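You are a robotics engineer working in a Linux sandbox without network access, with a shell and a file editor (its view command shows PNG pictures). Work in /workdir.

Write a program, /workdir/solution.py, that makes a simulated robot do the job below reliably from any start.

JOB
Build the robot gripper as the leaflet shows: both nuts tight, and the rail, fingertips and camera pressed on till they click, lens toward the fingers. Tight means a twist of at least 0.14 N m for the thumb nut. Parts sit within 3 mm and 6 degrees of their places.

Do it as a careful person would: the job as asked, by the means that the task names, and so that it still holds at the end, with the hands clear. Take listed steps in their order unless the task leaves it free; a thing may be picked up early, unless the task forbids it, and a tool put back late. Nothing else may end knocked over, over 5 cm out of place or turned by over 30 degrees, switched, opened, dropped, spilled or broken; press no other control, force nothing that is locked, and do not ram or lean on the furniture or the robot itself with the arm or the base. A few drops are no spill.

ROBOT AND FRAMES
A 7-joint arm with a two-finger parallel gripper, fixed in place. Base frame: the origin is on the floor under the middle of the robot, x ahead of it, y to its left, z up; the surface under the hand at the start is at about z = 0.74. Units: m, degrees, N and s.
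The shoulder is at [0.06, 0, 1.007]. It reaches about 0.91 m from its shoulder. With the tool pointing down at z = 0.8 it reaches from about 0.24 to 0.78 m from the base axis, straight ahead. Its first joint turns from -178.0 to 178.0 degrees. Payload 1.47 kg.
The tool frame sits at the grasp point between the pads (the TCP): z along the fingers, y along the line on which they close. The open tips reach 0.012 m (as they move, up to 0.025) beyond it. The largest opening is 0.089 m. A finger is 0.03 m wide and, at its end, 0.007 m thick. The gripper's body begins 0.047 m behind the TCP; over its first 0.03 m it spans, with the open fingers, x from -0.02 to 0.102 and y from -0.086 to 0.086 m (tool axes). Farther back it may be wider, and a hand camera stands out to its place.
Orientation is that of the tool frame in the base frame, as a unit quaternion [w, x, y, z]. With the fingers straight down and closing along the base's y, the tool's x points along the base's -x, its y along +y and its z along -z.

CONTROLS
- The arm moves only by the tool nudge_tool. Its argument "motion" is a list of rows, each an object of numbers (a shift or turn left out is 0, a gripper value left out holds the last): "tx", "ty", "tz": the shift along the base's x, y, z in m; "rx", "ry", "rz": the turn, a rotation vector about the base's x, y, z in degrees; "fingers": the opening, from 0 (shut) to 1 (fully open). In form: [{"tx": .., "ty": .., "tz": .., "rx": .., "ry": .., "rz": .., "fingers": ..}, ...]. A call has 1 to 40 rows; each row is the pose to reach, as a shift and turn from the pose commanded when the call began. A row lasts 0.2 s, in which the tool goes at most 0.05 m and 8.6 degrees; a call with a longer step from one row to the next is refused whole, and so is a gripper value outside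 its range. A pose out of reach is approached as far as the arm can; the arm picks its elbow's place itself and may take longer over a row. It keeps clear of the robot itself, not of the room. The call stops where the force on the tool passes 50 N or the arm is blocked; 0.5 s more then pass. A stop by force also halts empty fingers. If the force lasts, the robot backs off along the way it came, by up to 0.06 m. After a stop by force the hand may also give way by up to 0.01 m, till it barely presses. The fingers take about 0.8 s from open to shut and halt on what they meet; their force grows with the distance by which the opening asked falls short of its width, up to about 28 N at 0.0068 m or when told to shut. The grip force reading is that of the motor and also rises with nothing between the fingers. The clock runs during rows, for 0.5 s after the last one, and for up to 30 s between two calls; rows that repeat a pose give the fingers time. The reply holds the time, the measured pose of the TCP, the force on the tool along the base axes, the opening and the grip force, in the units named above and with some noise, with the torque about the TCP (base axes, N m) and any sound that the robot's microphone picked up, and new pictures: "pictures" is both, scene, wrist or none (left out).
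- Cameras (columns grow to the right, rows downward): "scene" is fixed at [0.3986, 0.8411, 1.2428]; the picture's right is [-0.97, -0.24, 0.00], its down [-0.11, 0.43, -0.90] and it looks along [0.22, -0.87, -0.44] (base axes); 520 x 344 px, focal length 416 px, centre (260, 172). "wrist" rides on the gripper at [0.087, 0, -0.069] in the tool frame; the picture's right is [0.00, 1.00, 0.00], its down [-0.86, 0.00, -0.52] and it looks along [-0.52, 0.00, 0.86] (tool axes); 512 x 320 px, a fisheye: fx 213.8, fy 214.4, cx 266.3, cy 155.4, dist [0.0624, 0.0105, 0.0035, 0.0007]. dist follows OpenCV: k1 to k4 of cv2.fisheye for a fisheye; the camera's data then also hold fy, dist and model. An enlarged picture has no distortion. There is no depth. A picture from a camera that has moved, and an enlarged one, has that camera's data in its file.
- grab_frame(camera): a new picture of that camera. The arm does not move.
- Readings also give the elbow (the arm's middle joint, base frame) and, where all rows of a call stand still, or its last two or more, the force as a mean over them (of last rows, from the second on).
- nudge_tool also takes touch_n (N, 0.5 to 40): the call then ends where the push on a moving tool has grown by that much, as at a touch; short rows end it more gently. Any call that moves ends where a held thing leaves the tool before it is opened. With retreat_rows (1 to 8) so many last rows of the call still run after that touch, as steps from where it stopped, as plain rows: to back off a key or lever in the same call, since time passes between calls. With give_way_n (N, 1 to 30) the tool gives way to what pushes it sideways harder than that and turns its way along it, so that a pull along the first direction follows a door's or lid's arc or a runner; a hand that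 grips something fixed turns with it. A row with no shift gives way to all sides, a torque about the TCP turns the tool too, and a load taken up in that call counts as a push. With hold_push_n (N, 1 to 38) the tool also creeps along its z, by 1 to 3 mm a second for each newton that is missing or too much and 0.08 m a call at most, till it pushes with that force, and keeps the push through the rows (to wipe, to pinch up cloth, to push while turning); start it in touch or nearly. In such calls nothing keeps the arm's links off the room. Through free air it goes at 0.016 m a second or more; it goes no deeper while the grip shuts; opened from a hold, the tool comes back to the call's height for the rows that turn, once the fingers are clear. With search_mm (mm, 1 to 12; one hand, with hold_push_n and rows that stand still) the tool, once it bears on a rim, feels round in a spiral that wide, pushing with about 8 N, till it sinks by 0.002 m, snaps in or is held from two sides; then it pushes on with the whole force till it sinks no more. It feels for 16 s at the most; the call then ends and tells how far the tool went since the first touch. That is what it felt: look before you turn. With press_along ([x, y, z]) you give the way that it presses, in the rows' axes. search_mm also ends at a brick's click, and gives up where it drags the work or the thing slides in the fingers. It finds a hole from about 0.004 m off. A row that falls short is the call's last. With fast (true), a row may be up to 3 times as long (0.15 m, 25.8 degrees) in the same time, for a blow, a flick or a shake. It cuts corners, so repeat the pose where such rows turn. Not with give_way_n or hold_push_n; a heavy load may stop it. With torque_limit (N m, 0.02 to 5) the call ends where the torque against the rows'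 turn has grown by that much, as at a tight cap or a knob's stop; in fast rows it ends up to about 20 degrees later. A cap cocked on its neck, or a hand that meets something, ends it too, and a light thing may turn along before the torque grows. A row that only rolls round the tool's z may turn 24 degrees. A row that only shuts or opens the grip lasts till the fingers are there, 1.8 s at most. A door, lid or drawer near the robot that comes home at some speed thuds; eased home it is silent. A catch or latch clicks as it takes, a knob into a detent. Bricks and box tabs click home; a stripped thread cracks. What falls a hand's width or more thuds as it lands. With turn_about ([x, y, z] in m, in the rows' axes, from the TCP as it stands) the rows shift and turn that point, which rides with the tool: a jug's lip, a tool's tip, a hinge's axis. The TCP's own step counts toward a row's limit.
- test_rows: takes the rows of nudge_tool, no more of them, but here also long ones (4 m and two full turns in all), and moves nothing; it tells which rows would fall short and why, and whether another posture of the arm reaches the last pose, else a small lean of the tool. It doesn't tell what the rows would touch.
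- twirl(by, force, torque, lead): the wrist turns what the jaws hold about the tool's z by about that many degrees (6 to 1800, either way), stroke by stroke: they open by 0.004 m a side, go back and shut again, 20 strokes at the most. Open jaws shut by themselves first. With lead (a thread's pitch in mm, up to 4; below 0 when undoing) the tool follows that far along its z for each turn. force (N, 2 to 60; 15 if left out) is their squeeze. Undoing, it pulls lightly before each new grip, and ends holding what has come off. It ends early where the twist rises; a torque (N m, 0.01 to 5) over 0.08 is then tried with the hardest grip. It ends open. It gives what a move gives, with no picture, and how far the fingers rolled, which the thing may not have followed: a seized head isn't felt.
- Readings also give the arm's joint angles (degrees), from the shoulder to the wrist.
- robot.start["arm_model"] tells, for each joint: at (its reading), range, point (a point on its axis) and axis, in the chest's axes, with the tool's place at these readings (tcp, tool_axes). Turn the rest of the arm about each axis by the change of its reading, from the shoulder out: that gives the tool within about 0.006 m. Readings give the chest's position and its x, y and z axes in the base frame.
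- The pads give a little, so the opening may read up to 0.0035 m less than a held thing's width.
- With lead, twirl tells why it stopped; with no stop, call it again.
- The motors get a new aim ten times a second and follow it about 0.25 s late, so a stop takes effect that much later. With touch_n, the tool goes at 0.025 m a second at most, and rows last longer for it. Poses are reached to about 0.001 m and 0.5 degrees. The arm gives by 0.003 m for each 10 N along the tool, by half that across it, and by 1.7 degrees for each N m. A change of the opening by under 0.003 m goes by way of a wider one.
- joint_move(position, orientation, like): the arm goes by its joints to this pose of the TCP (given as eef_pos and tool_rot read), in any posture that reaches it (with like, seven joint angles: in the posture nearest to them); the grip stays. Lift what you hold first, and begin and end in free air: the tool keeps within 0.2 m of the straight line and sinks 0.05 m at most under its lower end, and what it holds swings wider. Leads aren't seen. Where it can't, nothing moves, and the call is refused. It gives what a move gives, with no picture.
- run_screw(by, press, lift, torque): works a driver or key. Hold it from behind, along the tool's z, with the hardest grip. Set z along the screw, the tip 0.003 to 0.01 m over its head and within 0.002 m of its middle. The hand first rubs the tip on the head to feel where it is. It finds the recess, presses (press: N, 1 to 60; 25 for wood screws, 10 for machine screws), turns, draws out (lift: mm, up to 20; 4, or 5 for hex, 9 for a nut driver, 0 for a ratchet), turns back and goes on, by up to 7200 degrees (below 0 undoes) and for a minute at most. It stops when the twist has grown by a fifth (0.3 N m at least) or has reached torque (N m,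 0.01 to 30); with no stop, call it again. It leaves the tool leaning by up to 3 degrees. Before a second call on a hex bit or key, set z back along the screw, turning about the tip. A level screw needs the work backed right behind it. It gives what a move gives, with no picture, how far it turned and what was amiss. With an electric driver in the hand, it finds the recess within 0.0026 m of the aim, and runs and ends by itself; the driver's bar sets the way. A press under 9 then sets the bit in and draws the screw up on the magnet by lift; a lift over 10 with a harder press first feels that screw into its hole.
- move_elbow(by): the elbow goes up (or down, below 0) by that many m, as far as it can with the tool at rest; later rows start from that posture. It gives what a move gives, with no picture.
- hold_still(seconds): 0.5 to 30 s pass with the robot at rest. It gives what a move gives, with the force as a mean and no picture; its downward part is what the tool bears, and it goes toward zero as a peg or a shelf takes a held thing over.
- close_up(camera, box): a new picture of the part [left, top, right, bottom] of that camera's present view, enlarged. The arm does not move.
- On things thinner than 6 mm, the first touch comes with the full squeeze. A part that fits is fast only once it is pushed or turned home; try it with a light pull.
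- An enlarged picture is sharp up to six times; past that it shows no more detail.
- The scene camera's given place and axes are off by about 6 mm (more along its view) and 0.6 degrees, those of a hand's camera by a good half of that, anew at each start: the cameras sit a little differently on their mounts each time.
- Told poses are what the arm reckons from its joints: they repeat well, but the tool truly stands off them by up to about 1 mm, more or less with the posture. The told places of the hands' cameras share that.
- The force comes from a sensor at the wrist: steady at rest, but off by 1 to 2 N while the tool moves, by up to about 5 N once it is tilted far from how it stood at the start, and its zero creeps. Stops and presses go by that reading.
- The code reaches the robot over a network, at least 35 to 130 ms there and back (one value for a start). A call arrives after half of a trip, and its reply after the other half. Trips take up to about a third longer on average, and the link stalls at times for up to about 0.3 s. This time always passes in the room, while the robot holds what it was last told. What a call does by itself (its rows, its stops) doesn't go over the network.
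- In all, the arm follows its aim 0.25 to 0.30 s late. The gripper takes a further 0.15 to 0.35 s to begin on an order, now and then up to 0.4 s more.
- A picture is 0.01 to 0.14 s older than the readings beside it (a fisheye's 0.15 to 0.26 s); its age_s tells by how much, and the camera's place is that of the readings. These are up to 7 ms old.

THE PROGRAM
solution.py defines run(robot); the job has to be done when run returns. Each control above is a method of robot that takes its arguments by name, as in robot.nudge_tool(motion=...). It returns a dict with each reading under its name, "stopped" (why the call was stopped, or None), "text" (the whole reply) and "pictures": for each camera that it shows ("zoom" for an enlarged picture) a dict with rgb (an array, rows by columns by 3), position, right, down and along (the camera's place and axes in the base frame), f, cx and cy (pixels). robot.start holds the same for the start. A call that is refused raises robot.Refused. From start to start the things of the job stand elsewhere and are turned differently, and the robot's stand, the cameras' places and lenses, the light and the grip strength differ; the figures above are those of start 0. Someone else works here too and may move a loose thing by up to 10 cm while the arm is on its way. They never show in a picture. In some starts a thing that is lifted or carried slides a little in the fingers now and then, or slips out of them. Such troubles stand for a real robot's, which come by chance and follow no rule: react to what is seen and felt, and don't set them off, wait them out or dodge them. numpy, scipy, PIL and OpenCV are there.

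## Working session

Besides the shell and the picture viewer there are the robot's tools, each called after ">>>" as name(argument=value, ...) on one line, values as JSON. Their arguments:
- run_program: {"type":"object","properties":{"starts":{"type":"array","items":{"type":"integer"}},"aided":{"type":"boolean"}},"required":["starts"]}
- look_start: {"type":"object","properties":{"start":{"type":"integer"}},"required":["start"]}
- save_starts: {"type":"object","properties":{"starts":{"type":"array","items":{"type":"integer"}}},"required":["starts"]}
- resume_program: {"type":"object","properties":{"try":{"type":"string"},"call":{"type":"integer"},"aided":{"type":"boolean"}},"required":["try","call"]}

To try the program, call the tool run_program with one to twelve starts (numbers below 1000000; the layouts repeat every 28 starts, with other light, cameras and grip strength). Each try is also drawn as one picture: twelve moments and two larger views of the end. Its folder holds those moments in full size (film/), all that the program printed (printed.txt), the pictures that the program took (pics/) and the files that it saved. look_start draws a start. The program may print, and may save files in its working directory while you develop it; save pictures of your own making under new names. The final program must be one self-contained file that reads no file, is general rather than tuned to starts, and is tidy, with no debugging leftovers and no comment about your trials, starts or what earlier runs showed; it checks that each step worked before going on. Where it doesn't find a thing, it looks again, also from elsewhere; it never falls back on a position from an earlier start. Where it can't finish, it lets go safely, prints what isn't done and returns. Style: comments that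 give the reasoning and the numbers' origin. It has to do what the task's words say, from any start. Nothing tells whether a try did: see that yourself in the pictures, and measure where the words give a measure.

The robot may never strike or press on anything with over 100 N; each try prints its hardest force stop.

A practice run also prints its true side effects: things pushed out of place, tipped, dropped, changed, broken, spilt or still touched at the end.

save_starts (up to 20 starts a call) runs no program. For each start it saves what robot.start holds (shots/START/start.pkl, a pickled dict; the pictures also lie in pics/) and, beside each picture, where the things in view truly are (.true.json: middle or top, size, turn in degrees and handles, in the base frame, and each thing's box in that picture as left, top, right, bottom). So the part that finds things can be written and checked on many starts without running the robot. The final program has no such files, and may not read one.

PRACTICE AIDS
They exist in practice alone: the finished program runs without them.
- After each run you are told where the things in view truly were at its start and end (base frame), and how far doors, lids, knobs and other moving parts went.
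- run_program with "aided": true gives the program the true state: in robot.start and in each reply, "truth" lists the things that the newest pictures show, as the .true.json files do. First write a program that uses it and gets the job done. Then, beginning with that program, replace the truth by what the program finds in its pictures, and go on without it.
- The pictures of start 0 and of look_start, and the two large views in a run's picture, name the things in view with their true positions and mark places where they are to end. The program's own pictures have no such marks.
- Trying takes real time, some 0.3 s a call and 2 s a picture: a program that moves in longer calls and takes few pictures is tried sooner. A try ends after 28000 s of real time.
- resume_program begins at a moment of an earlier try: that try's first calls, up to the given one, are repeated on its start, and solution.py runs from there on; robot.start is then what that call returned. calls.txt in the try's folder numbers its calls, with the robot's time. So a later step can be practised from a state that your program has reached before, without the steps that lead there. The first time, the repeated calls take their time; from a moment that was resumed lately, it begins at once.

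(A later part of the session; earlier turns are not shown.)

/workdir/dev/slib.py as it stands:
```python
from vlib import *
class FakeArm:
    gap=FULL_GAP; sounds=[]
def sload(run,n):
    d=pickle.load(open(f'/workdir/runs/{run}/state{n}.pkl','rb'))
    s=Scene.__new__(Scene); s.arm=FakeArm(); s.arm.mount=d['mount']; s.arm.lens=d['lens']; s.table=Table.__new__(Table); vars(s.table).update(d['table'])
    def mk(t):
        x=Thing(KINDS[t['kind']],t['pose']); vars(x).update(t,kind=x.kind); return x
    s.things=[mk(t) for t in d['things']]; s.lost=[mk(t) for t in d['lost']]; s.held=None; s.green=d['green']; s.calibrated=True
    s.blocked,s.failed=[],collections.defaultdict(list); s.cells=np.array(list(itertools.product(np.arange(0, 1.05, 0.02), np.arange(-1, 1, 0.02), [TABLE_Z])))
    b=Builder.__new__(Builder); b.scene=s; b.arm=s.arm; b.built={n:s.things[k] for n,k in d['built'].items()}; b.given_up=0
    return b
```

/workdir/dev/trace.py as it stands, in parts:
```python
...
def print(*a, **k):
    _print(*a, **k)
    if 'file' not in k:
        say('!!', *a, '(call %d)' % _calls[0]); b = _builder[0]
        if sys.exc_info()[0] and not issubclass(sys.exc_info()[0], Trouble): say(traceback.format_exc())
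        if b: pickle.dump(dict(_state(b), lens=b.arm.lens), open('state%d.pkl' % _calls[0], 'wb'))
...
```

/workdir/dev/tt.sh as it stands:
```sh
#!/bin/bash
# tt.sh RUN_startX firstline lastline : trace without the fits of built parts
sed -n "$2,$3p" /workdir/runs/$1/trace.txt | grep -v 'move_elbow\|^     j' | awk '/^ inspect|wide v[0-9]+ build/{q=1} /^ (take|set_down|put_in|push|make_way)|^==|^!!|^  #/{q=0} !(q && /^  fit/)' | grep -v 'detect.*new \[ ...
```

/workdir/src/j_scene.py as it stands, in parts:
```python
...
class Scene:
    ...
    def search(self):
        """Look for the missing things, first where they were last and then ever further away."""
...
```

```bash
cd /workdir && cat src/e_arm.py && cat /tmp/t5.py /tmp/t8.py
```

```text
# ---------------------------------------------------------------------------
# The arm: reach, paths, and the calls that move it
# ---------------------------------------------------------------------------

SHOULDER = np.array([0.06, 0.0, 1.007])
DOWN = np.diag([1.0, -1.0, -1.0])
# From the arm model: the wrist's bend lies 0.247 m behind the TCP and 0.076 m
# aside, the forearm is 0.351 m long, and with the upper arm it spans 0.649 m.
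HAND_LENGTH, WRIST_OFFSET, FOREARM, ARM_SPAN = 0.247, 0.076, 0.351, 0.649


def wrist_of(tools):
    """Where the wrist's bend stands for these tool poses, with its offset turned to the shoulder."""
    axis = tools[..., :3, 2]
    back = tools[..., :3, 3] - HAND_LENGTH * axis
    home = SHOULDER - back
    return back + WRIST_OFFSET * unit(home - (home * axis).sum(-1, keepdims=True) * axis)


def spare_reach(tools):
    """By how much the arm could stretch further; below zero the pose is out of reach."""
    return ARM_SPAN - np.linalg.norm(wrist_of(tools) - SHOULDER, axis=-1)


def polar(tools):
    """Tool poses as bearing, radius, height, lean outward, lean sideways and roll.

    The bearing is about the first joint's angle and the roll about the last one's, negated,
    so a straight line in these numbers keeps both joints within their range.
    """
    x, y, z = np.moveaxis(tools[..., :3, 3] - SHOULDER * (1, 1, 0), -1, 0)
    bearing = np.arctan2(y, x)
    local = Rotation.from_rotvec(-bearing[..., None] * UP).as_matrix() @ tools[..., :3, :3]
    axis = local[..., 2]
    lean = unit(axis[..., :2]) * np.arccos(np.clip(-axis[..., 2:], -1, 1))
    level = Rotation.from_rotvec(np.stack([-lean[..., 1], lean[..., 0], 0 * x], -1)).as_matrix() @ local
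    roll = np.arctan2(level[..., 1, 0], level[..., 0, 0])
    return np.stack([np.degrees(bearing), np.hypot(x, y), z,
                     *np.moveaxis(np.degrees(lean), -1, 0), np.degrees(roll)], -1)


def from_polar(numbers):
    bearing, radius, height, outward, sideways, roll = numbers
    lean = Rotation.from_rotvec([sideways, -outward, 0], degrees=True).as_matrix()
    spin = turn('z', bearing)
    return pose(spin @ lean @ turn('z', roll) @ DOWN, spin @ (radius, 0, height) + SHOULDER * (1, 1, 0))


def between(A, B, share):
    step = np.r_[B[:3, 3] - A[:3, 3], rotvec(B[:3, :3] @ A[:3, :3].T)]
    return twisted(A, step * share, A[:3, 3])


def paced(path, pace):
    """Poses along a path, one for each row, with a soft start and stop; pace 1 is 0.047 m or 8 degrees a row."""
    lengths = [max(np.linalg.norm(B[:3, 3] - A[:3, 3]) / 0.047, angle_between(A, B) / 8.0, 1e-6)
               for A, B in zip(path, path[1:])]
    marks = np.r_[0, np.cumsum(lengths)]
    for count in itertools.count(1):
        k = np.arange(count)
        steps = np.minimum(pace, np.minimum(0.35 * (k + 1), 0.1 + 0.35 * k[::-1]))
        if steps.sum() >= marks[-1]:
            break
    places = np.interp(np.cumsum(steps) / steps.sum() * marks[-1], marks, np.arange(len(path)))
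    legs = np.minimum(places.astype(int), len(path) - 2)
    return [between(path[k], path[k + 1], at - k) for k, at in zip(legs, places)]


def fisheye_pixels(picture, local):
    """Pixels of the hand camera's full picture for points in its own frame."""
    aside = np.linalg.norm(local[..., :2], axis=-1, keepdims=True) + 1e-9
    angle = np.arctan2(aside, local[..., 2:])
    bent = angle * (1 + sum(k * angle ** (2 * n + 2) for n, k in enumerate(picture['dist'])))
    return local[..., :2] / aside * bent * (picture['f'], picture['fy']) + (picture['cx'], picture['cy'])


class Trouble(Exception):
    """Something did not go as planned; the text says what."""


class Surprise(Trouble):
    """A part has slipped, or is not where it was thought to be."""


class Arm:
    """The robot's controls, in terms of tool poses."""

    def __init__(self, robot):
        self.robot, self.lens = robot, robot.start['pictures']['wrist']
        self.mount, self.sounds, self.fell_short = NOMINAL_MOUNT, [], False
        self.note(robot.start)

    def note(self, reply, aim=None):
        w, x, y, z = reply['tool_rot']
        self.reply, self.gap = reply, reply['finger_gap']
        self.tool = pose(Rotation.from_quat([x, y, z, w]).as_matrix(), reply['eef_pos'])
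        self.hear(reply)
        # Rows count from the commanded place, which the joints' steps miss by up to 0.7 mm. It isn't told,
        # so it is reckoned along, and taken from the reading after anything but a plain move.
        self.aim = self.tool[:3, 3].copy()
        if aim is not None and not reply['stopped'] and math.dist(aim, self.aim) < 1.5 * MM:
            self.aim += 0.75 * (aim - self.aim)
        return reply

    def hear(self, reply):
        """A catch snaps as it takes, and pops as it lets go."""
        self.sounds += re.findall('snap|pop', str(reply.get('heard')))

    def call(self, control, aim=None, **arguments):
        try:
            return self.note(getattr(self.robot, control)(**arguments), aim)
        except self.robot.Refused as refusal:
            raise Trouble(f'{control} was refused ({refusal})') from refusal

    def aimed(self):
        return pose(self.tool[:3, :3], self.aim)

    def numbers(self):
        """The present pose in polar numbers, with the roll unwrapped to suit the last joint."""
        numbers = polar(self.tool)
        numbers[5] -= 360 * round((numbers[5] + self.reply['joint angles'][6]) / 360)
        return numbers

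    def nudge(self, poses, gap=None, **options):
        rows = []
        for T in poses:
            values = np.r_[T[:3, 3] - self.aim, np.degrees(rotvec(T[:3, :3] @ self.tool[:3, :3].T))]
            rows.append(dict(zip(('tx', 'ty', 'tz', 'rx', 'ry', 'rz'), map(float, values))))
            if gap is not None:
                rows[-1]['fingers'] = float(np.clip(gap / FULL_GAP, 0, 1))
        return self.call('nudge_tool', poses[-1][:3, 3], motion=rows, **options)

    def follow(self, path, gap=None, pace=1.0, **options):
        """Go along a path from the present pose. True if nothing stopped the arm."""
        poses = paced([self.aimed(), *path], pace)
        for k in range(0, len(poses), 40):
            reply = self.nudge(poses[k:k + 40], gap, **options)
            short = any('out of reach' in key for key in reply)
            self.fell_short |= short
            if reply['stopped'] or short:
                break
        return not self.reply['stopped']

    def creep(self, path, touch, step=3.0):
        """Go along a path in rows of step (mm) till the push grows by touch (N). True if it did.

        A stop takes 0.25 s and the arm gives 0.3 mm a newton, so the push overshoots by 4 N for each mm of step.
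        """
        return not self.follow(path, pace=step / 47, touch_n=touch)

    def grip(self, gap):
        self.nudge([self.aimed()], gap)

    def feel(self, push, reach):
        """Bear down and feel round in a spiral of this reach (mm) for the way in, then push on (N)."""
        self.nudge([self.aimed()] * 3, hold_push_n=push, press_along=[0, 0, -1], search_mm=reach)

    def raise_elbow(self):
        """Clearances are reckoned with the elbow up, from where it drifts as the third joint shows."""
        if abs(self.reply['joint angles'][2]) > 25:
            self.call('move_elbow', by=0.2)

    def wound(self):
        """Whether the arm's posture costs it reach.

        The wrist may turn over when the hand passes through line with the forearm, and the shoulder when the upper arm
        passes through upright. Either then works near a joint's end.
        """
        _, _, third, _, fifth, sixth, _ = self.reply['joint angles']
        return self.fell_short or abs(third) > 100 or (abs(fifth) > 90 and sixth < 0)

    def swing_to(self, bearing):
        """Go by the joints, in the usual posture, to a pose high over the table: the first that isn't refused."""
        self.fell_short = False
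        for lean, roll in itertools.product((0, 40), (0, 90, -90)):
            tool = from_polar((bearing, 0.4 + lean / 400, 1.06, lean, 0, roll))
            x, y, z, w = Rotation.from_matrix(tool[:3, :3]).as_quat().tolist()
            with contextlib.suppress(Trouble):
                return self.call('joint_move', position=tool[:3, 3].tolist(), orientation=[w, x, y, z],
                                 like=[float(bearing), -15, 0, 115, 0, 80 - lean, -roll])

    def look(self, points, least=86):
        """An enlarged picture that holds these points. 86 px is the box that is enlarged six times."""
        pixels = fisheye_pixels(self.lens, apply(inverse(self.tool @ self.mount), points))
        height, width = self.lens['rgb'].shape[:2]
        low, high = np.clip([pixels.min(0), pixels.max(0)], 0, (width, height))
        half = min(max(least, *(high - low)), height) / 2
        x, y = np.clip((low + high) / 2, half, (width - half, height - half))
        return self.zoom([x - half, y - half, x + half, y + half])

    def zoom(self, box):
        reply = self.robot.close_up(camera='wrist', box=[int(round(v)) for v in box])
        self.hear(reply)
        view = View(reply['pictures']['zoom'], self.tool[:3, 3], self.mount)
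        self.tool = view.tool
        return view
import sys; sys.path.insert(0,'/workdir/dev')
from slib import *
run=sys.argv[1]
for f in sorted(glob.glob(f'/workdir/runs/{run}/state*.pkl'),key=lambda f:int(re.findall(r'state(\d+)',f)[0])):
    d=pickle.load(open(f,'rb')); B={n:d['things'][k]['pose'] for n,k in d['built'].items()}
    if 'foot' not in B: continue
    yaw=lambda n: (heading((inverse(B['foot'])@B[n])[:3,0])+90)%180-90
    print(re.findall(r'state(\d+)',f)[0],list(B)[-1],'|',' '.join(f'{n} {yaw(n):.1f}' for n in ('housing','servo','rail','crank','first slider','second slider') if n in B))
import glob,re,pickle,math,numpy as np,sys
for f in sorted(glob.glob('/workdir/runs/02[2345]_start*/trace.txt')):
    L=open(f).read().split('\n'); on=False; out=[]
    for l in L:
        if 'put_in' in l and 'slider' in l: on=True; out=[]; continue
        if on and (l.strip().startswith('inspect') or l.startswith('!!')):
            on=False
            if len(out)>1: print(f[14:-10],' | '.join(out))
        if on and re.search(r'touch_n=[34]|search_mm',l):
            m=re.search(r'd(\[.*?\]) (\S+).*went(\[.*?\]) z(\S+) F(\[.*?\]).*?gap\S+(.*)',l)
            sq=lambda s:re.sub(r'\s+',' ',s).replace('[ ','[').replace(' ]',']')
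            k=m.group(2)
            out.append(('dn%s'%sq(m.group(3)).split()[-1][:-1] if k=='touch_n=4' else 'spiral'+sq(m.group(3))+('S' if 'SANK' in l else '-') if 'push' in k else 'slide'+sq(m.group(1))+'->'+sq(m.group(3))+('STOP' if 'touch' in m.group(6) else '')))
```

```bash
cd /workdir && python /tmp/t8.py; python /tmp/t5.py 025_start110; grep -n '^==\|^!!' runs/025_start110/trace.txt
```

```text
022_start66 dn-4.7 | spiral[-0.9 -0.4 -5.6]-
022_start71 dn-10.9 | slide[-0.7 0. 0.3]->[-1.5 0.4 -0.2]
022_start71 dn-4.4 | spiral[-2.3 1.2 -6.]- | slide[2.3 -0.1 0.3]->[2.4 0.1 -0.2]
022_start73 dn-11.1 | slide[0.1 0.8 0.3]->[-0.1 1.7 0.3]
022_start73 dn-10.3 | slide[0. 0.7 0.3]->[-0.2 0.2 0.]
022_start75 dn-10.5 | slide[-0.6 -0.1 0.3]->[-1.3 -0.3 0.1]
022_start78 dn-5.8 | spiral[-3.2 -0.7 -9.7]- | dn-11.
023_start84 dn-4.4 | spiral[-0.7 0.1 -6.1]-
023_start88 dn-11.5 | slide[0. 0.7 0.3]->[-0.2 0.5 0.1]
023_start95 dn-3.9 | spiral[-2.3 -1. -6.]- | slide[1.9 -0.7 0.3]->[2.7 -1. -0.1]
024_start107 dn-4.5 | spiral[0.9 0.1 -5.8]-
024_start110 dn-5.3 | spiral[-3.4 -0.2 -5.8]- | slide[0. 0.6 0.3]->[0. 0. 0.]
024_start115 dn-10.5 | slide[-0.8 0.1 0.3]->[-1.6 0.6 0.1]
024_start120 dn-5.4 | spiral[-1.2 -0.5 -5.5]-
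024_start129 dn-4.8 | spiral[-1.5 -1. -6.6]- | slide[0.1 0.9 0.3]->[0.6 0.4 -0.1]
024_start129 dn-4.7 | spiral[-1.6 -2.3 -6.2]- | slide[0.2 2.2 0.3]->[0.7 3. 0.1]
024_start139 dn-5. | spiral[3.9 -6. -6.1]- | slide[-5.3 3.7 0.3]->[-4.7 4.2 0.]
025_start110 dn-5.9 | spiral[0.9 5.6 -5.3]- | slide[-0.1 -5.6 0.3]->[-0.2 0.3 0.]STOP
025_start110 dn-5. | spiral[-0.3 6. -6.3]- | slide[2.1 -5.9 0.3]->[1. -2.3 0.]STOP
025_start110 dn-5.3 | spiral[-0.3 6.4 -6.1]- | slide[1.4 -6.3 0.3]->[0.1 -0.5 0.1]STOP
025_start110 dn-11.4 | slide[1.8 -0.2 0.3]->[0.6 -0.1 -0.1]STOP
025_start110 dn-10.6 | slide[-1.8 0.2 0.3]->[-1.2 0.1 0.3]STOP
108 crank | housing -0.4 servo -0.8 rail -1.0 crank -0.6
131 crank | housing -0.3 servo -0.8 rail -1.1 crank -0.5
147 crank | housing -0.3 servo -1.0 rail -1.1 crank -0.3
172 crank | housing -0.7 servo -1.0 rail -1.5 crank -1.1
187 crank | housing -0.5 servo -0.7 rail -1.2 crank -0.2
211 crank | housing -0.5 servo -0.9 rail -1.2 crank -0.8
226 crank | housing -0.5 servo -0.6 rail -1.2 crank -0.2
241 first slider | housing -0.5 servo -0.7 rail -1.4 crank -0.6 first slider -1.0
251 first slider | housing -0.5 servo -0.7 rail -1.4 crank -0.6 first slider -1.0
265 second slider | housing -0.1 servo -0.3 rail -1.2 crank -0.1 first slider -0.8 second slider -0.6
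278 first link | housing -0.1 servo -0.3 rail -1.2 crank -0.2 first slider -1.0 second slider -0.6
288 first link | housing -0.1 servo -0.3 rail -1.2 crank -0.2 first slider -1.0 second slider -0.6
304 second link | housing -0.2 servo -0.3 rail -1.2 crank -0.8 first slider -0.9 second slider -0.6
1:== first slider  try 0 (call 108) cpu 1
125:!! At the first slider: not to be seen in place: first slider. (call 131)
157:== first slider  try 1 (call 147) cpu 14
272:!! At the first slider: not to be seen in place: first slider. (call 172)
302:== first slider  try 2 (call 187) cpu 35
419:!! At the first slider: not to be seen in place: first slider. (call 211)
440:== first slider  try 3 (call 226) cpu 51
478:== second slider  try 0 (call 241) cpu 53
492:== second slider  try 1 (call 251) cpu 54
529:== first link  try 0 (call 265) cpu 56
555:== second link  try 0 (call 278) cpu 58
569:== second link  try 1 (call 288) cpu 58
627:!! The gripper is built. (call 304)
```

```bash
cd /workdir && W=230 dev/tt.sh 025_start110 1 125
```

```text
== first slider try 0 (call 108) cpu 1
 take slider cost0.3 w30 lean0 tcp[10 0 38.57]
 #109 t500 16r d[-224.1 -271.7 -30.5] f0.44 -> went[-224.3 -272.2 -30.5] z833.6 F[0.6 0 -0.2] gap38.8
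 wide v1 slider: share 0.92 n209 d[0.2 -1.2 -0] r[0 0 -0.1]
 #111 t504 14r d[-1.2 0.2 -55] touch_n=4 -> went[-1 0.8 -54.8] z778.8 F[0.8 0.1 -0.2] gap38.8
 #112 t506 1r d[0 0 0] f0.00 -> went[0.1 -0.1 0.1] z778.9 F[0.2 -0.1 -0.1] gap29.9
 put_in first slider 
 #113 t509 12r d[222.6 201.4 95.8] -> went[222.7 201.8 96.2] z875.1 F[0.6 -0.2 -0.9] gap29.9
 wide v2 build: share 0.66 n299 d[0.3 -0.5 -0.4] r[0 0 -0.5]
 wide v2 slider: share 0.90 n108 d[0.2 -0.1 -0.2] r[-0.2 0.3 -0.3]
 #115 t510 2r d[-0.8 -1 -18.3] -> went[-1.1 -1.3 -19.3] z855.8 F[0.6 0 -0.3] gap29.9
 wide v3 build: share 0.74 n330 d[-0.2 0 -0.6] r[0 0 -0]
 wide v3 slider: share 0.96 n115 d[0.5 0 -0.6] r[-0.3 -0.1 -0]
 #117 t512 1r d[0 -0.1 -4.1] -> went[0.2 0 -3.9] z851.9 F[0.6 0 -0.4] gap29.9
 #118 t514 12r d[0 0 -14.9] touch_n=4 -> went[0.1 -0.4 -5.9] z846.0 F[0.3 0.1 -0.6] gap29.9 STOP row 8: touch
 #119 t532 3r d[0 0 0] push=9 search_mm=3 -> went[0.9 5.6 -5.3] z840.7 F[-6.3 -2.4 8.7] gap29.9 {'since': [0.0009, 0.0053, -0.0001]}
 #120 t533 12r d[-0.1 -5.6 0.3] touch_n=3 -> went[-0.2 0.3 0] z840.7 F[-0.6 0 0.6] gap29.9 STOP row 4: touch
 #121 t534 1r d[0 0 0] f0.44 -> went[0 0 0] z840.7 F[0 0 -0.2] gap39.3
 #122 t536 3r d[0.6 0.3 35] -> went[0.9 0.3 34.5] z875.2 F[0.4 0.2 -0.1] gap39.3
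 inspect first slider
 wide v4 build: share 0.63 n499 d[-0.4 -0.6 -0.9] r[0 0 -0.3]
 #124 t540 12r d[-31.1 3.7 27.1] f1.00 -> went[-31 3.4 27.6] z902.8 F[0.7 0 -0.4] gap88.7
 wide v5 build: share 0.59 n528 d[-0.6 0.5 -0.8] r[0 0 0]
 #126 t542 9r d[30.3 29.7 -0] f1.00 -> went[30.5 30 -0.3] z902.5 F[0.3 0 -0.3] gap88.7
 wide v6 build: share 0.68 n632 d[0.1 -0.2 -0.7] r[0 0 0.1]
 #128 t548 21r d[-0.8 -60 0] f1.00 -> went[-0.8 -59.9 0.4] z902.9 F[0.7 0 -0.4] gap88.7
 wide v7 build: share 0.58 n404 d[-0.8 -0.2 0.3] r[0 0 0.1]
 #130 t556 32r d[30.3 29.6 -0.1] f1.00 -> went[30.6 29.6 0.1] z903.0 F[-0.2 -0.1 -0.3] gap88.7
 wide v8 build: share 0.68 n586 d[0.8 -0.7 0.6] r[0 0 0]
!! At the first slider: not to be seen in place: first slider. (call 131)
```

```bash
cd /workdir && cat > /tmp/t9.py <<'E'
import glob,re
for f in sorted(glob.glob('/workdir/runs/02[2345]_start*/trace.txt')):
    L=open(f).read().split('\n'); name=''; t0=0; prev=''
    for l in L:
        if 'put_in' in l: name=l.strip()[7:]
        m=re.search(r'#(\d+) t(\S+)',l)
        if m:
            t=float(m.group(2))
            if 'search_mm' in l:
                sq=lambda s:re.sub(r'\s+',' ',s).replace('[ ','[').replace(' ]',']')
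                w=re.search(r'went(\[.*?\]) z(\S+) F(\[.*?\]).*?gap\S+(.*)',l); p=re.search(r'went(\[.*?\])',prev)
                print(f[14:-10],name[:16].ljust(16),'dn',sq(p.group(1)).split()[-1][:-1] if p else '', '%.0fs'%(t-t0),sq(w.group(1)),'F'+sq(w.group(3)),sq(w.group(4))[:90])
            t0=t; prev=l
E
python /tmp/t9.py | sort -k2,3 | cut -c1-200
```

```text
022_start59 camera           dn -0.4 3s [0.3 1.4 -17.7] F[-0.1 -1. 0.]  STOP row 3: it sank and bears again, or is held from two sides {'the tool went since the 
022_start65 camera           dn 0. 5s [-1.3 0.1 -17.8] F[0.7 0.1 -0.1]  STOP row 3: it sank and bears again, or is held from two sides {'the tool went since the 
022_start65 camera           dn 0. 6s [0. -0.7 -18.1] F[0.3 -0.4 0.2]  STOP row 3: it sank and bears again, or is held from two sides {'the tool went since the 
022_start65 camera           dn 0. 8s [3.7 -2.3 -17.7] F[0.8 0.7 -0.3]  STOP row 3: it sank and bears again, or is held from two sides {'the tool went since the 
023_start85 camera           dn -5.9 17s [0. 1.5 -0.9] F[-0.1 -0.2 7.6]  {'the tool went since the first touch': [-0.0005, 0.001, -0.0005]}
023_start88 camera           dn -5.5 17s [-0.4 -2.5 -0.6] F[-0.1 0.3 7.8]  {'the tool went since the first touch': [-0.0006, -0.002, -0.0003]}
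024_start121 camera           dn -5.9 17s [1. -1.5 -0.3] F[0.4 0.7 8.2]  {'the tool went since the first touch': [0.0006, -0.0018, -0.0001]}
022_start66 crank            dn -6.4 7s [-2.7 -0.4 -13.] F[0.5 -0.7 0.5]  STOP row 3: it sank and bears again, or is held from two sides {'the tool went since the 
022_start69 crank            dn -6.2 11s [0.2 -0.3 -11.7] F[-1.4 -0.6 1.1]  STOP row 3: it sank and bears again, or is held from two sides {'the tool went since the 
023_start100 crank            dn -6.7 18s [0.3 1.3 -12.] F[-4.8 -6. 7.8]  {'the tool went since the first touch': [0.0005, 0.0015, 0.0002], 'heard': 'pop'}
023_start86 crank            dn -5.6 5s [-1.4 2.5 -12.8] F[0. -0.3 1.]  STOP row 3: it sank and bears again, or is held from two sides {'the tool went since the 
022_start59 first fingertip  dn -16.5 4s [0.6 0.4 -5.5] F[0.7 -0.6 1.]  STOP row 3: it sank and bears again, or is held from two sides {'the tool went since the 
022_start65 first fingertip  dn -16.8 3s [1.4 -0.5 -5.4] F[0.1 0.6 0.6]  STOP row 3: it sank and bears again, or is held from two sides {'the tool went since the 
022_start66 first fingertip  dn -17.2 3s [0.8 0.3 -6.] F[0.3 0.1 1.5]  STOP row 3: it sank and bears again, or is held from two sides {'the tool went since the 
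022_start68 first fingertip  dn -17. 3s [-0.2 0. -5.8] F[0.1 -1.1 0.5]  STOP row 3: it sank and bears again, or is held from two sides {'the tool went since the 
022_start69 first fingertip  dn -17.8 5s [-0.6 0.2 -5.6] F[-0.4 -0.2 1.4]  STOP row 3: it sank and bears again, or is held from two sides {'the tool went since the 
022_start70 first fingertip  dn -17.7 3s [-0.7 0.3 -5.3] F[0.3 0.2 1.4]  STOP row 3: it sank and bears again, or is held from two sides {'the tool went since the 
022_start71 first fingertip  dn -18.2 6s [1.2 1.5 -5.3] F[-0.5 -0.1 1.5]  STOP row 3: it sank and bears again, or is held from two sides {'the tool went since the 
022_start73 first fingertip  dn -16.9 3s [0.9 1.3 -6.] F[-1.4 0.4 1.4]  STOP row 3: it sank and bears again, or is held from two sides {'the tool went since the 
022_start75 first fingertip  dn -16.8 3s [1.1 0.3 -5.5] F[-0.1 0.1 1.5]  STOP row 3: it sank and bears again, or is held from two sides {'the tool went since the 
022_start77 first fingertip  dn -17.3 3s [0.2 0.8 -5.1] F[-0.1 0.4 1.2]  STOP row 3: it sank and bears again, or is held from two sides {'the tool went since the 
022_start78 first fingertip  dn -18.5 4s [0. 0.6 -5.5] F[-0.2 0.2 2.]  STOP row 3: it sank and bears again, or is held from two sides {'the tool went since the 
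022_start83 first fingertip  dn -17.7 4s [1.4 -0.6 -5.1] F[-0.6 0.8 0.3]  STOP row 3: it sank and bears again, or is held from two sides {'the tool went since the 
023_start100 first fingertip  dn -12.2 4s [0.9 0.3 -11.5] F[-0.5 -0.1 1.5]  STOP row 3: it sank and bears again, or is held from two sides {'the tool went since the 
023_start102 first fingertip  dn -16.2 5s [2.9 -2.2 -7.9] F[-0.2 0. 3.9]  STOP row 3: it sank and bears again, or is held from two sides {'the tool went since the 
023_start104 first fingertip  dn -18.3 4s [1.3 0. -5.1] F[-0.5 0.5 1.5]  STOP row 3: it sank and bears again, or is held from two sides {'the tool went since the 
023_start84 first fingertip  dn -16.5 3s [1.4 -0.1 -6.4] F[0.3 0.2 1.1]  STOP row 3: it sank and bears again, or is held from two sides {'the tool went since the 
023_start85 first fingertip  dn -5.6 4s [0. 1. -16.8] F[0. 0.3 1.2]  STOP row 3: it sank and bears again, or is held from two sides {'the tool went since the 
023_start86 first fingertip  dn -17.7 4s [0.7 0.6 -5.5] F[-0.1 -0.1 1.6]  STOP row 3: it sank and bears again, or is held from two sides {'the tool went since the 
023_start88 first fingertip  dn -18.2 3s [0.6 0.2 -6.] F[-1.1 -0.1 0.9]  STOP row 3: it sank and bears again, or is held from two sides {'the tool went since the 
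023_start89 first fingertip  dn -16.5 3s [-0.8 0.3 -5.7] F[-1.4 -0.3 1.8]  STOP row 3: it sank and bears again, or is held from two sides {'the tool went since the 
023_start90 first fingertip  dn -16.2 2s [0.2 0.7 -6.5] F[-0.3 0. 1.4]  STOP row 3: it sank and bears again, or is held from two sides {'the tool went since the 
023_start91 first fingertip  dn -17.6 3s [1.9 0.4 -3.9] F[-0.5 0. 0.2]  STOP row 3: it sank and bears again, or is held from two sides {'the tool went since the 
023_start92 first fingertip  dn -17.6 3s [1.2 0.3 -5.7] F[0. 0.1 1.4]  STOP row 3: it sank and bears again, or is held from two sides {'the tool went since the 
023_start95 first fingertip  dn -16.6 4s [2.9 -0.8 -7.4] F[-0.1 -0.1 2.3]  STOP row 3: it sank and bears again, or is held from two sides {'the tool went since the 
024_start107 first fingertip  dn -18.8 3s [0.1 -0.1 -5.5] F[-1.2 1.3 1.4]  STOP row 3: it sank and bears again, or is held from two sides {'the tool went since the 
024_start108 first fingertip  dn -18. 5s [0.8 0.2 -5.4] F[-0.9 -0.3 2.2]  STOP row 3: it sank and bears again, or is held from two sides {'the tool went since the 
024_start109 first fingertip  dn -16.5 3s [0.1 -0.5 -5.6] F[-0.8 -0.3 2.]  STOP row 3: it sank and bears again, or is held from two sides {'the tool went since the 
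024_start110 first fingertip  dn -7. 4s [-1.1 0.4 -16.4] F[-0.5 0.2 1.6]  STOP row 3: it sank and bears again, or is held from two sides {'the tool went since the 
024_start115 first fingertip  dn -17. 3s [0.4 -0.2 -5.4] F[0.1 0.3 1.6]  STOP row 3: it sank and bears again, or is held from two sides {'the tool went since the 
024_start120 first fingertip  dn -17.4 5s [0.5 0.4 -5.5] F[-1. 0. 1.1]  STOP row 3: it sank and bears again, or is held from two sides {'the tool went since the 
024_start121 first fingertip  dn -16.8 3s [0.7 0.4 -5.9] F[0.1 -0.1 1.6]  STOP row 3: it sank and bears again, or is held from two sides {'the tool went since the 
024_start127 first fingertip  dn -17.3 4s [0.7 -0.5 -5.7] F[-0.3 0.1 2.3]  STOP row 3: it sank and bears again, or is held from two sides {'the tool went since the 
024_start129 first fingertip  dn -12.7 4s [0.5 -0.3 -10.] F[-1.1 -0.6 0.5]  STOP row 3: it sank and bears again, or is held from two sides {'the tool went since the 
024_start133 first fingertip  dn -12.7 4s [0.7 0. -10.6] F[0.4 -0.4 2.3]  STOP row 3: it sank and bears again, or is held from two sides {'the tool went since the 
024_start134 first fingertip  dn -15.7 3s [0.6 -0.2 -7.9] F[-0.4 0.1 1.]  STOP row 3: it sank and bears again, or is held from two sides {'the tool went since the 
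024_start139 first fingertip  dn -17.1 3s [0.7 0.6 -5.7] F[0.6 0.6 0.7]  STOP row 3: it sank and bears again, or is held from two sides {'the tool went since the 
023_start92 first nut        dn -7.1 9s [-2.7 -0.9 -3.5] F[0.9 0.2 0.4]  STOP row 3: it sank and bears again, or is held from two sides {'the tool went since the 
022_start66 first slider     dn -4.7 4s [-0.9 -0.4 -5.6] F[0.8 0.1 1.1]  STOP row 3: it sank and bears again, or is held from two sides {'the tool went since the 
022_start78 first slider     dn -5.8 17s [-3.2 -0.7 -9.7] F[7.3 0.2 5.9]  {'the tool went since the first touch': [-0.0037, -0.0004, -0.004], 'heard': 'pop'}
023_start84 first slider     dn -4.4 2s [-0.7 0.1 -6.1] F[-0.1 0.2 0.9]  STOP row 3: it sank and bears again, or is held from two sides {'the tool went since the 
023_start95 first slider     dn -3.9 5s [-2.3 -1. -6.] F[-0.1 0.7 0.8]  STOP row 3: it sank and bears again, or is held from two sides {'the tool went since the 
024_start110 first slider     dn -5.3 5s [-3.4 -0.2 -5.8] F[1.2 0. 0.5]  STOP row 3: it sank and bears again, or is held from two sides {'the tool went since the 
024_start129 first slider     dn -4.8 4s [-1.5 -1. -6.6] F[0.5 0.3 -0.7]  STOP row 3: it sank and bears again, or is held from two sides {'the tool went since the 
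025_start110 first slider     dn -5. 5s [-0.3 6. -6.3] F[0.3 0.1 1.]  STOP row 3: it sank and bears again, or is held from two sides {'the tool went since the 
025_start110 first slider     dn -5.3 5s [-0.3 6.4 -6.1] F[0. -0.5 1.4]  STOP row 3: it sank and bears again, or is held from two sides {'the tool went since the 
025_start110 first slider     dn -5.9 18s [0.9 5.6 -5.3] F[-6.3 -2.4 8.7]  {'the tool went since the first touch': [0.0009, 0.0053, -0.0001]}
022_start59 housing          dn -7.5 8s [-1.8 -1.5 -13.1] F[0.2 0.3 0.2]  STOP row 3: it sank and bears again, or is held from two sides {'the tool went since the 
022_start77 housing          dn -7.2 8s [-1.5 -1.4 -13.5] F[1.3 -0.1 0.5]  STOP row 3: it sank and bears again, or is held from two sides {'the tool went since the 
022_start83 housing          dn -7.6 18s [-1.7 -0.3 -13.5] F[-0.5 -11. 8.6]  {'the tool went since the first touch': [-0.0017, 0.0, -0.001]}
023_start104 housing          dn -6.3 17s [3.7 0.6 -1.1] F[-0.7 0.7 7.7]  {'the tool went since the first touch': [0.0031, 0.0001, -0.0007]}
023_start104 housing          dn -7.1 17s [-1.8 -10.8 -1.3] F[1.8 0.4 5.4]  {'the tool went since the first touch': [-0.0023, -0.0106, -0.001]}
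023_start104 housing          dn -7.7 11s [-7. -5.3 -0.6] F[0.8 -2.2 6.2]  {'the tool went since the first touch': [-0.0076, -0.0054, -0.0006]}
023_start84 housing          dn -6.6 5s [-2.2 0. -14.2] F[0.3 0.1 0.2]  STOP row 3: it sank and bears again, or is held from two sides {'the tool went since the 
022_start65 post             dn -6.3 18s [-0.3 0.4 -17.1] F[2. 0.7 7.6]  {'the tool went since the first touch': [-0.001, 0.0, -0.0005]}
022_start69 post             dn -6.6 18s [0.2 1.3 -17.] F[-1. -3.9 9.4]  {'the tool went since the first touch': [-0.0001, 0.0007, -0.0006]}
022_start71 post             dn -5.9 4s [0.7 -0.4 -17.1] F[-0.3 0.1 0.8]  STOP row 3: it sank and bears again, or is held from two sides {'the tool went since the 
022_start75 post             dn -6.7 19s [0.7 -0.2 -16.7] F[-1.8 3.3 6.1]  {'the tool went since the first touch': [0.0005, -0.0006, 0.0]}
022_start78 post             dn -6.8 18s [0.6 0.6 -17.3] F[0.1 -1.6 10.5]  {'the tool went since the first touch': [0.0, 0.0008, -0.0009]}
022_start83 post             dn -7. 18s [-0.1 1.8 -17.7] F[0.9 -3. 8.3]  {'the tool went since the first touch': [-0.0001, 0.0017, -0.0006]}
023_start84 post             dn -7.1 19s [1.9 0.9 -17.2] F[-6.9 -0.8 8.9]  {'the tool went since the first touch': [0.0018, 0.0008, -0.0006]}
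023_start85 post             dn -6.3 11s [-1.2 -2.4 -16.3] F[-0.4 0.1 0.3]  STOP row 3: it sank and bears again, or is held from two sides {'the tool went since the 
023_start86 post             dn -6.8 18s [1.5 -0.4 -16.9] F[-0.8 1.2 7.2]  {'the tool went since the first touch': [0.0009, -0.0005, -0.0003]}
023_start88 post             dn -5.1 5s [0.3 -3.1 -18.3] F[-2.2 0.5 1.1]  STOP row 3: it sank and bears again, or is held from two sides {'the tool went since the 
023_start89 post             dn -5.7 19s [1.1 2.8 -17.1] F[-3.7 -8.1 9.9]  {'the tool went since the first touch': [0.0006, 0.0028, -0.0002]}
023_start90 post             dn -5.8 19s [-0.2 -1. -17.7] F[2.3 2. 6.7]  {'the tool went since the first touch': [-0.0005, -0.0014, -0.0004]}
023_start95 post             dn -6.7 4s [-0.1 0.2 -16.9] F[-0.1 0. 0.6]  STOP row 3: it sank and bears again, or is held from two sides {'the tool went since the 
024_start109 post             dn -6.7 19s [-0.1 1.3 -18.9] F[0.3 -1.4 10.3]  {'the tool went since the first touch': [-0.001, 0.0009, -0.002]}
024_start120 post             dn -5.4 3s [-0.3 -0.3 -17.] F[-0.4 0. 0.5]  STOP row 3: it sank and bears again, or is held from two sides {'the tool went since the 
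024_start121 post             dn -6.1 18s [1.5 1.6 -18.8] F[-2.5 -1.1 10.1]  {'the tool went since the first touch': [0.001, 0.0017, -0.0021]}
024_start127 post             dn -6. 18s [1.2 1.1 -17.1] F[-4.8 -4.5 9.1]  {'the tool went since the first touch': [0.0008, 0.0011, -0.0003]}
024_start129 post             dn -7. 19s [2. 0.9 -17.] F[-2.4 -3.1 9.1]  {'the tool went since the first touch': [0.0014, 0.0007, -0.0006]}
024_start139 post             dn -6.5 18s [-0.6 0.6 -17.] F[3.5 -1.1 8.]  {'the tool went since the first touch': [-0.001, 0.0003, -0.0005]}
022_start69 rail             dn -3.7 2s [0. 0.1 -10.3] F[0.7 0.4 -2.8]  STOP row 3: it sank and bears again, or is held from two sides {'the tool went since the 
022_start73 rail             dn -4.3 5s [-0.3 -1.6 -25.9] F[-0.4 -0.4 -0.9]  STOP row 3: it sank and bears again, or is held from two sides {'the tool went since the 
022_start77 rail             dn -5. 2s [-0.2 -0.2 -10.4] F[0.8 0.1 -2.3]  STOP row 3: it sank and bears again, or is held from two sides {'the tool went since the 
022_start78 rail             dn -4.4 10s [0.1 0.4 -10.7] F[1.3 0.9 -2.1]  STOP row 3: it sank and bears again, or is held from two sides {'the tool went since the 
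023_start100 rail             dn -4. 5s [-0.1 -0.6 -10.2] F[1. 0. -2.2]  STOP row 3: it sank and bears again, or is held from two sides {'the tool went since the 
023_start86 rail             dn -3.7 2s [-0.2 0.6 -10.5] F[0.7 0.6 -1.9]  STOP row 3: it sank and bears again, or is held from two sides {'the tool went since the 
023_start88 rail             dn -4.4 7s [-0.9 0.2 -10.5] F[-0.6 -0.1 0.3]  STOP row 3: it sank and bears again, or is held from two sides {'the tool went since the 
023_start90 rail             dn -4.2 4s [1. 0.3 -10.5] F[-0.3 1.3 -2.2]  STOP row 3: it sank and bears again, or is held from two sides {'the tool went since the 
024_start107 rail             dn -4.2 17s [-0.5 0.8 -10.6] F[1.5 1.2 -2.1]  STOP row 3: it sank and bears again, or is held from two sides {'the tool went since the 
024_start107 rail             dn -4.3 17s [2.3 3.3 -0.6] F[-3.4 -4.1 8.3]  {'the tool went since the first touch': [0.0013, 0.0031, -0.0007]}
024_start108 rail             dn -4.6 5s [-0.6 1.1 -10.6] F[1.3 0. -1.8]  STOP row 3: it sank and bears again, or is held from two sides {'the tool went since the 
024_start110 rail             dn -4.6 3s [-0.1 -0.7 -10.3] F[-0.3 0.2 -0.7]  STOP row 3: it sank and bears again, or is held from two sides {'the tool went since the 
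024_start127 rail             dn -4.4 2s [0.4 0.1 -10.6] F[0.8 0.1 -2.2]  STOP row 3: it sank and bears again, or is held from two sides {'the tool went since the 
024_start129 rail             dn -4.9 6s [-0.1 0.8 -10.4] F[0.9 -0.8 -2.6]  STOP row 3: it sank and bears again, or is held from two sides {'the tool went since the 
024_start133 rail             dn -4.1 2s [0.4 -0.1 -10.2] F[1. -0.5 -1.9]  STOP row 3: it sank and bears again, or is held from two sides {'the tool went since the 
022_start59 second fingertip dn -17.7 5s [1.6 0.5 -5.1] F[-0.4 -0.2 1.3]  STOP row 3: it sank and bears again, or is held from two sides {'the tool went since the 
022_start65 second fingertip dn -17.5 3s [0.8 -0.1 -5.4] F[-0.1 0. 1.6]  STOP row 3: it sank and bears again, or is held from two sides {'the tool went since the 
022_start66 second fingertip dn -18. 3s [0.4 0.4 -5.1] F[0.2 0.2 1.3]  STOP row 3: it sank and bears again, or is held from two sides {'the tool went since the 
022_start68 second fingertip dn -18. 3s [0.7 0. -5.2] F[-0.6 -1.2 1.2]  STOP row 3: it sank and bears again, or is held from two sides {'the tool went since the 
022_start69 second fingertip dn -16.8 4s [2.5 2.1 -5.4] F[-1.3 -2.1 4.9]  STOP row 3: it sank and bears again, or is held from two sides {'the tool went since the 
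022_start70 second fingertip dn -17.5 3s [0.7 1.4 -6.6] F[0.4 -0.5 1.8]  STOP row 3: it sank and bears again, or is held from two sides {'the tool went since the 
022_start71 second fingertip dn -16.6 4s [2.3 -0.8 -7.2] F[0.4 0.4 2.1]  STOP row 3: it sank and bears again, or is held from two sides {'the tool went since the 
022_start75 second fingertip dn -18.5 6s [-0.5 1.3 -5.1] F[-0.2 -0.7 1.9]  STOP row 3: it sank and bears again, or is held from two sides {'the tool went since the 
022_start77 second fingertip dn -17.9 4s [0.6 -1.3 -5.3] F[-0.5 0.9 1.4]  STOP row 3: it sank and bears again, or is held from two sides {'the tool went since the 
022_start78 second fingertip dn -17.3 3s [0.4 -1.3 -5.5] F[-0.2 0.7 3.]  STOP row 3: it sank and bears again, or is held from two sides {'the tool went since the 
022_start83 second fingertip dn -17.6 4s [1.2 0.7 -5.7] F[-1.4 0.5 1.4]  STOP row 3: it sank and bears again, or is held from two sides {'the tool went since the 
023_start100 second fingertip dn -5.2 8s [-1.3 -2.1 -18.3] F[-0.1 0.3 2.7]  STOP row 3: it sank and bears again, or is held from two sides {'the tool went since the 
023_start102 second fingertip dn -15.8 4s [1.7 -0.6 -7.1] F[0.1 -0.1 2.3]  STOP row 3: it sank and bears again, or is held from two sides {'the tool went since the 
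023_start104 second fingertip dn -16.7 3s [0.6 -0.3 -5.9] F[-0.1 0.2 1.5]  STOP row 3: it sank and bears again, or is held from two sides {'the tool went since the 
023_start84 second fingertip dn -17.5 5s [1. -1.9 -5.7] F[-0.4 0.5 1.9]  STOP row 3: it sank and bears again, or is held from two sides {'the tool went since the 
023_start85 second fingertip dn -18.2 6s [0.8 2.4 -5.1] F[-0.7 -0.4 0.9]  STOP row 3: it sank and bears again, or is held from two sides {'the tool went since the 
023_start86 second fingertip dn -17.4 3s [0.8 -0.3 -5.8] F[0. 0.6 1.3]  STOP row 3: it sank and bears again, or is held from two sides {'the tool went since the 
023_start88 second fingertip dn -16.7 4s [1.3 0.9 -5.5] F[-1.7 -0.2 1.5]  STOP row 3: it sank and bears again, or is held from two sides {'the tool went since the 
023_start89 second fingertip dn -17.3 3s [0.6 -0.3 -5.6] F[-1.9 -0.1 2.]  STOP row 3: it sank and bears again, or is held from two sides {'the tool went since the 
023_start90 second fingertip dn -17.9 4s [-0.1 0.4 -5.8] F[-0.7 -0.9 1.5]  STOP row 3: it sank and bears again, or is held from two sides {'the tool went since the 
023_start91 second fingertip dn -17.2 3s [0.8 -0.3 -5.2] F[0. 0.1 0.7]  STOP row 3: it sank and bears again, or is held from two sides {'the tool went since the 
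023_start95 second fingertip dn -5.8 3s [1.1 -0.8 -17.4] F[-0.2 -0.4 2.]  STOP row 3: it sank and bears again, or is held from two sides {'the tool went since the 
024_start107 second fingertip dn -17.1 3s [0.7 -0.4 -5.5] F[-1.1 1. 1.7]  STOP row 3: it sank and bears again, or is held from two sides {'the tool went since the 
024_start108 second fingertip dn -16.9 3s [0.1 -0.2 -5.2] F[-0.3 -0.1 1.3]  STOP row 3: it sank and bears again, or is held from two sides {'the tool went since the 
024_start109 second fingertip dn -16.9 3s [0.5 -0.1 -6.] F[-1.1 -0.8 2.2]  STOP row 3: it sank and bears again, or is held from two sides {'the tool went since the 
024_start110 second fingertip dn -17.4 4s [-0.7 0.7 -5.4] F[0.1 0. 1.6]  STOP row 3: it sank and bears again, or is held from two sides {'the tool went since the 
024_start115 second fingertip dn -18.2 3s [0.6 0.5 -5.6] F[-0.9 0. 1.4]  STOP row 3: it sank and bears again, or is held from two sides {'the tool went since the 
024_start120 second fingertip dn -17.3 3s [0.1 -0.4 -5.8] F[-0.5 -0.1 1.4]  STOP row 3: it sank and bears again, or is held from two sides {'the tool went since the 
024_start121 second fingertip dn -6.4 3s [0.7 0.3 -16.4] F[0.7 -0.1 2.9]  STOP row 3: it sank and bears again, or is held from two sides {'the tool went since the 
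024_start127 second fingertip dn -17.8 3s [0.4 -0.3 -5.5] F[0.1 0. 1.4]  STOP row 3: it sank and bears again, or is held from two sides {'the tool went since the 
024_start129 second fingertip dn -17.5 3s [0.3 0.7 -5.2] F[-0.6 -0.4 1.3]  STOP row 3: it sank and bears again, or is held from two sides {'the tool went since the 
024_start133 second fingertip dn -18. 3s [0. -0.3 -5.7] F[0.2 0. 2.1]  STOP row 3: it sank and bears again, or is held from two sides {'the tool went since the 
024_start134 second fingertip dn -17.1 3s [1.3 -0.6 -5.8] F[-0.5 0.3 1.4]  STOP row 3: it sank and bears again, or is held from two sides {'the tool went since the 
024_start139 second fingertip dn -18.1 3s [2.2 -0.4 -4.3] F[0.1 0.5 0.9]  STOP row 3: it sank and bears again, or is held from two sides {'the tool went since the 
022_start83 second nut       dn -7.8 7s [-0.2 -1. -2.] F[-0.2 0.8 0.]  STOP row 3: it sank and bears again, or is held from two sides {'the tool went since the 
022_start71 second slider    dn -4.4 6s [-2.3 1.2 -6.] F[0. 0. 0.8]  STOP row 3: it sank and bears again, or is held from two sides {'the tool went since the 
024_start107 second slider    dn -4.5 3s [0.9 0.1 -5.8] F[-0.1 0. 0.8]  STOP row 3: it sank and bears again, or is held from two sides {'the tool went since the 
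024_start120 second slider    dn -5.4 5s [-1.2 -0.5 -5.5] F[0.3 -0.6 1.4]  STOP row 3: it sank and bears again, or is held from two sides {'the tool went since the 
024_start129 second slider    dn -4.7 4s [-1.6 -2.3 -6.2] F[-0.3 -0.6 0.1]  STOP row 3: it sank and bears again, or is held from two sides {'the tool went since the 
024_start139 second slider    dn -5. 11s [3.9 -6. -6.1] F[0.3 0.3 0.6]  STOP row 3: it sank and bears again, or is held from two sides {'the tool went since the 
022_start65 servo            dn -6.4 4s [0. -0.1 -28.9] F[0.1 0.4 0.]  STOP row 3: it sank and bears again, or is held from two sides {'the tool went since the 
022_start71 servo            dn -6.1 9s [-1.2 -0.8 -28.7] F[1. 0.7 1.1]  STOP row 3: it sank and bears again, or is held from two sides {'the tool went since the 
022_start73 servo            dn -6.1 9s [-0.7 -0.4 -28.8] F[-0.9 0.2 0.9]  STOP row 3: it sank and bears again, or is held from two sides {'the tool went since the 
022_start75 servo            dn -6.3 4s [-0.5 -0.4 -28.9] F[-0.3 -0.3 0.9]  STOP row 3: it sank and bears again, or is held from two sides {'the tool went since the 
022_start77 servo            dn -6.5 19s [-0.7 0.2 -28.6] F[2.4 -7.6 7.]  {'the tool went since the first touch': [-0.001, 0.0005, 0.0]}
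022_start78 servo            dn -6. 4s [-0.7 0.3 -29.] F[0.3 -0.1 0.3]  STOP row 3: it sank and bears again, or is held from two sides {'the tool went since the 
022_start83 servo            dn -5.9 4s [-0.1 -0.3 -28.8] F[-0.5 0.3 0.4]  STOP row 3: it sank and bears again, or is held from two sides {'the tool went since the 
023_start100 servo            dn -6.5 11s [-1.4 0.7 -28.6] F[-0.1 -1. 0.3]  STOP row 3: it sank and bears again, or is held from two sides {'the tool went since the 
023_start102 servo            dn -5.3 4s [-0.4 -0.2 -29.2] F[-0.1 0. 1.6]  STOP row 3: it sank and bears again, or is held from two sides {'the tool went since the 
023_start84 servo            dn -6.3 4s [-0.2 -0.2 -28.9] F[0. 0.5 1.]  STOP row 3: it sank and bears again, or is held from two sides {'the tool went since the 
023_start85 servo            dn -5.2 4s [-0.7 -0.4 -29.] F[-0.6 0.2 -0.2]  STOP row 3: it sank and bears again, or is held from two sides {'the tool went since the 
023_start86 servo            dn -5.5 4s [-1.3 -0.2 -29.7] F[-0.2 0.6 0.8]  STOP row 3: it sank and bears again, or is held from two sides {'the tool went since the 
023_start90 servo            dn -6.6 19s [-0.5 -1.1 -28.6] F[-1.3 1.1 7.5]  {'the tool went since the first touch': [-0.0008, -0.0012, -0.0001]}
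023_start91 servo            dn -6.2 9s [-1.6 -1. -28.5] F[0.6 -0.1 0.2]  STOP row 3: it sank and bears again, or is held from two sides {'the tool went since the 
023_start95 servo            dn -5.9 4s [-0.2 0. -29.] F[0.1 -0.2 0.3]  STOP row 3: it sank and bears again, or is held from two sides {'the tool went since the 
024_start107 servo            dn -6.9 19s [-0.7 0.9 -28.6] F[-3.3 -4.7 8.7]  {'the tool went since the first touch': [-0.0008, 0.0009, -0.0001]}
024_start127 servo            dn -5.5 4s [-0.1 -0.4 -29.3] F[0. -0.1 0.7]  STOP row 3: it sank and bears again, or is held from two sides {'the tool went since the 
024_start139 servo            dn -5.9 3s [-0.3 0. -28.7] F[0.1 0.4 0.5]  STOP row 3: it sank and bears again, or is held from two sides {'the tool went since the 
```

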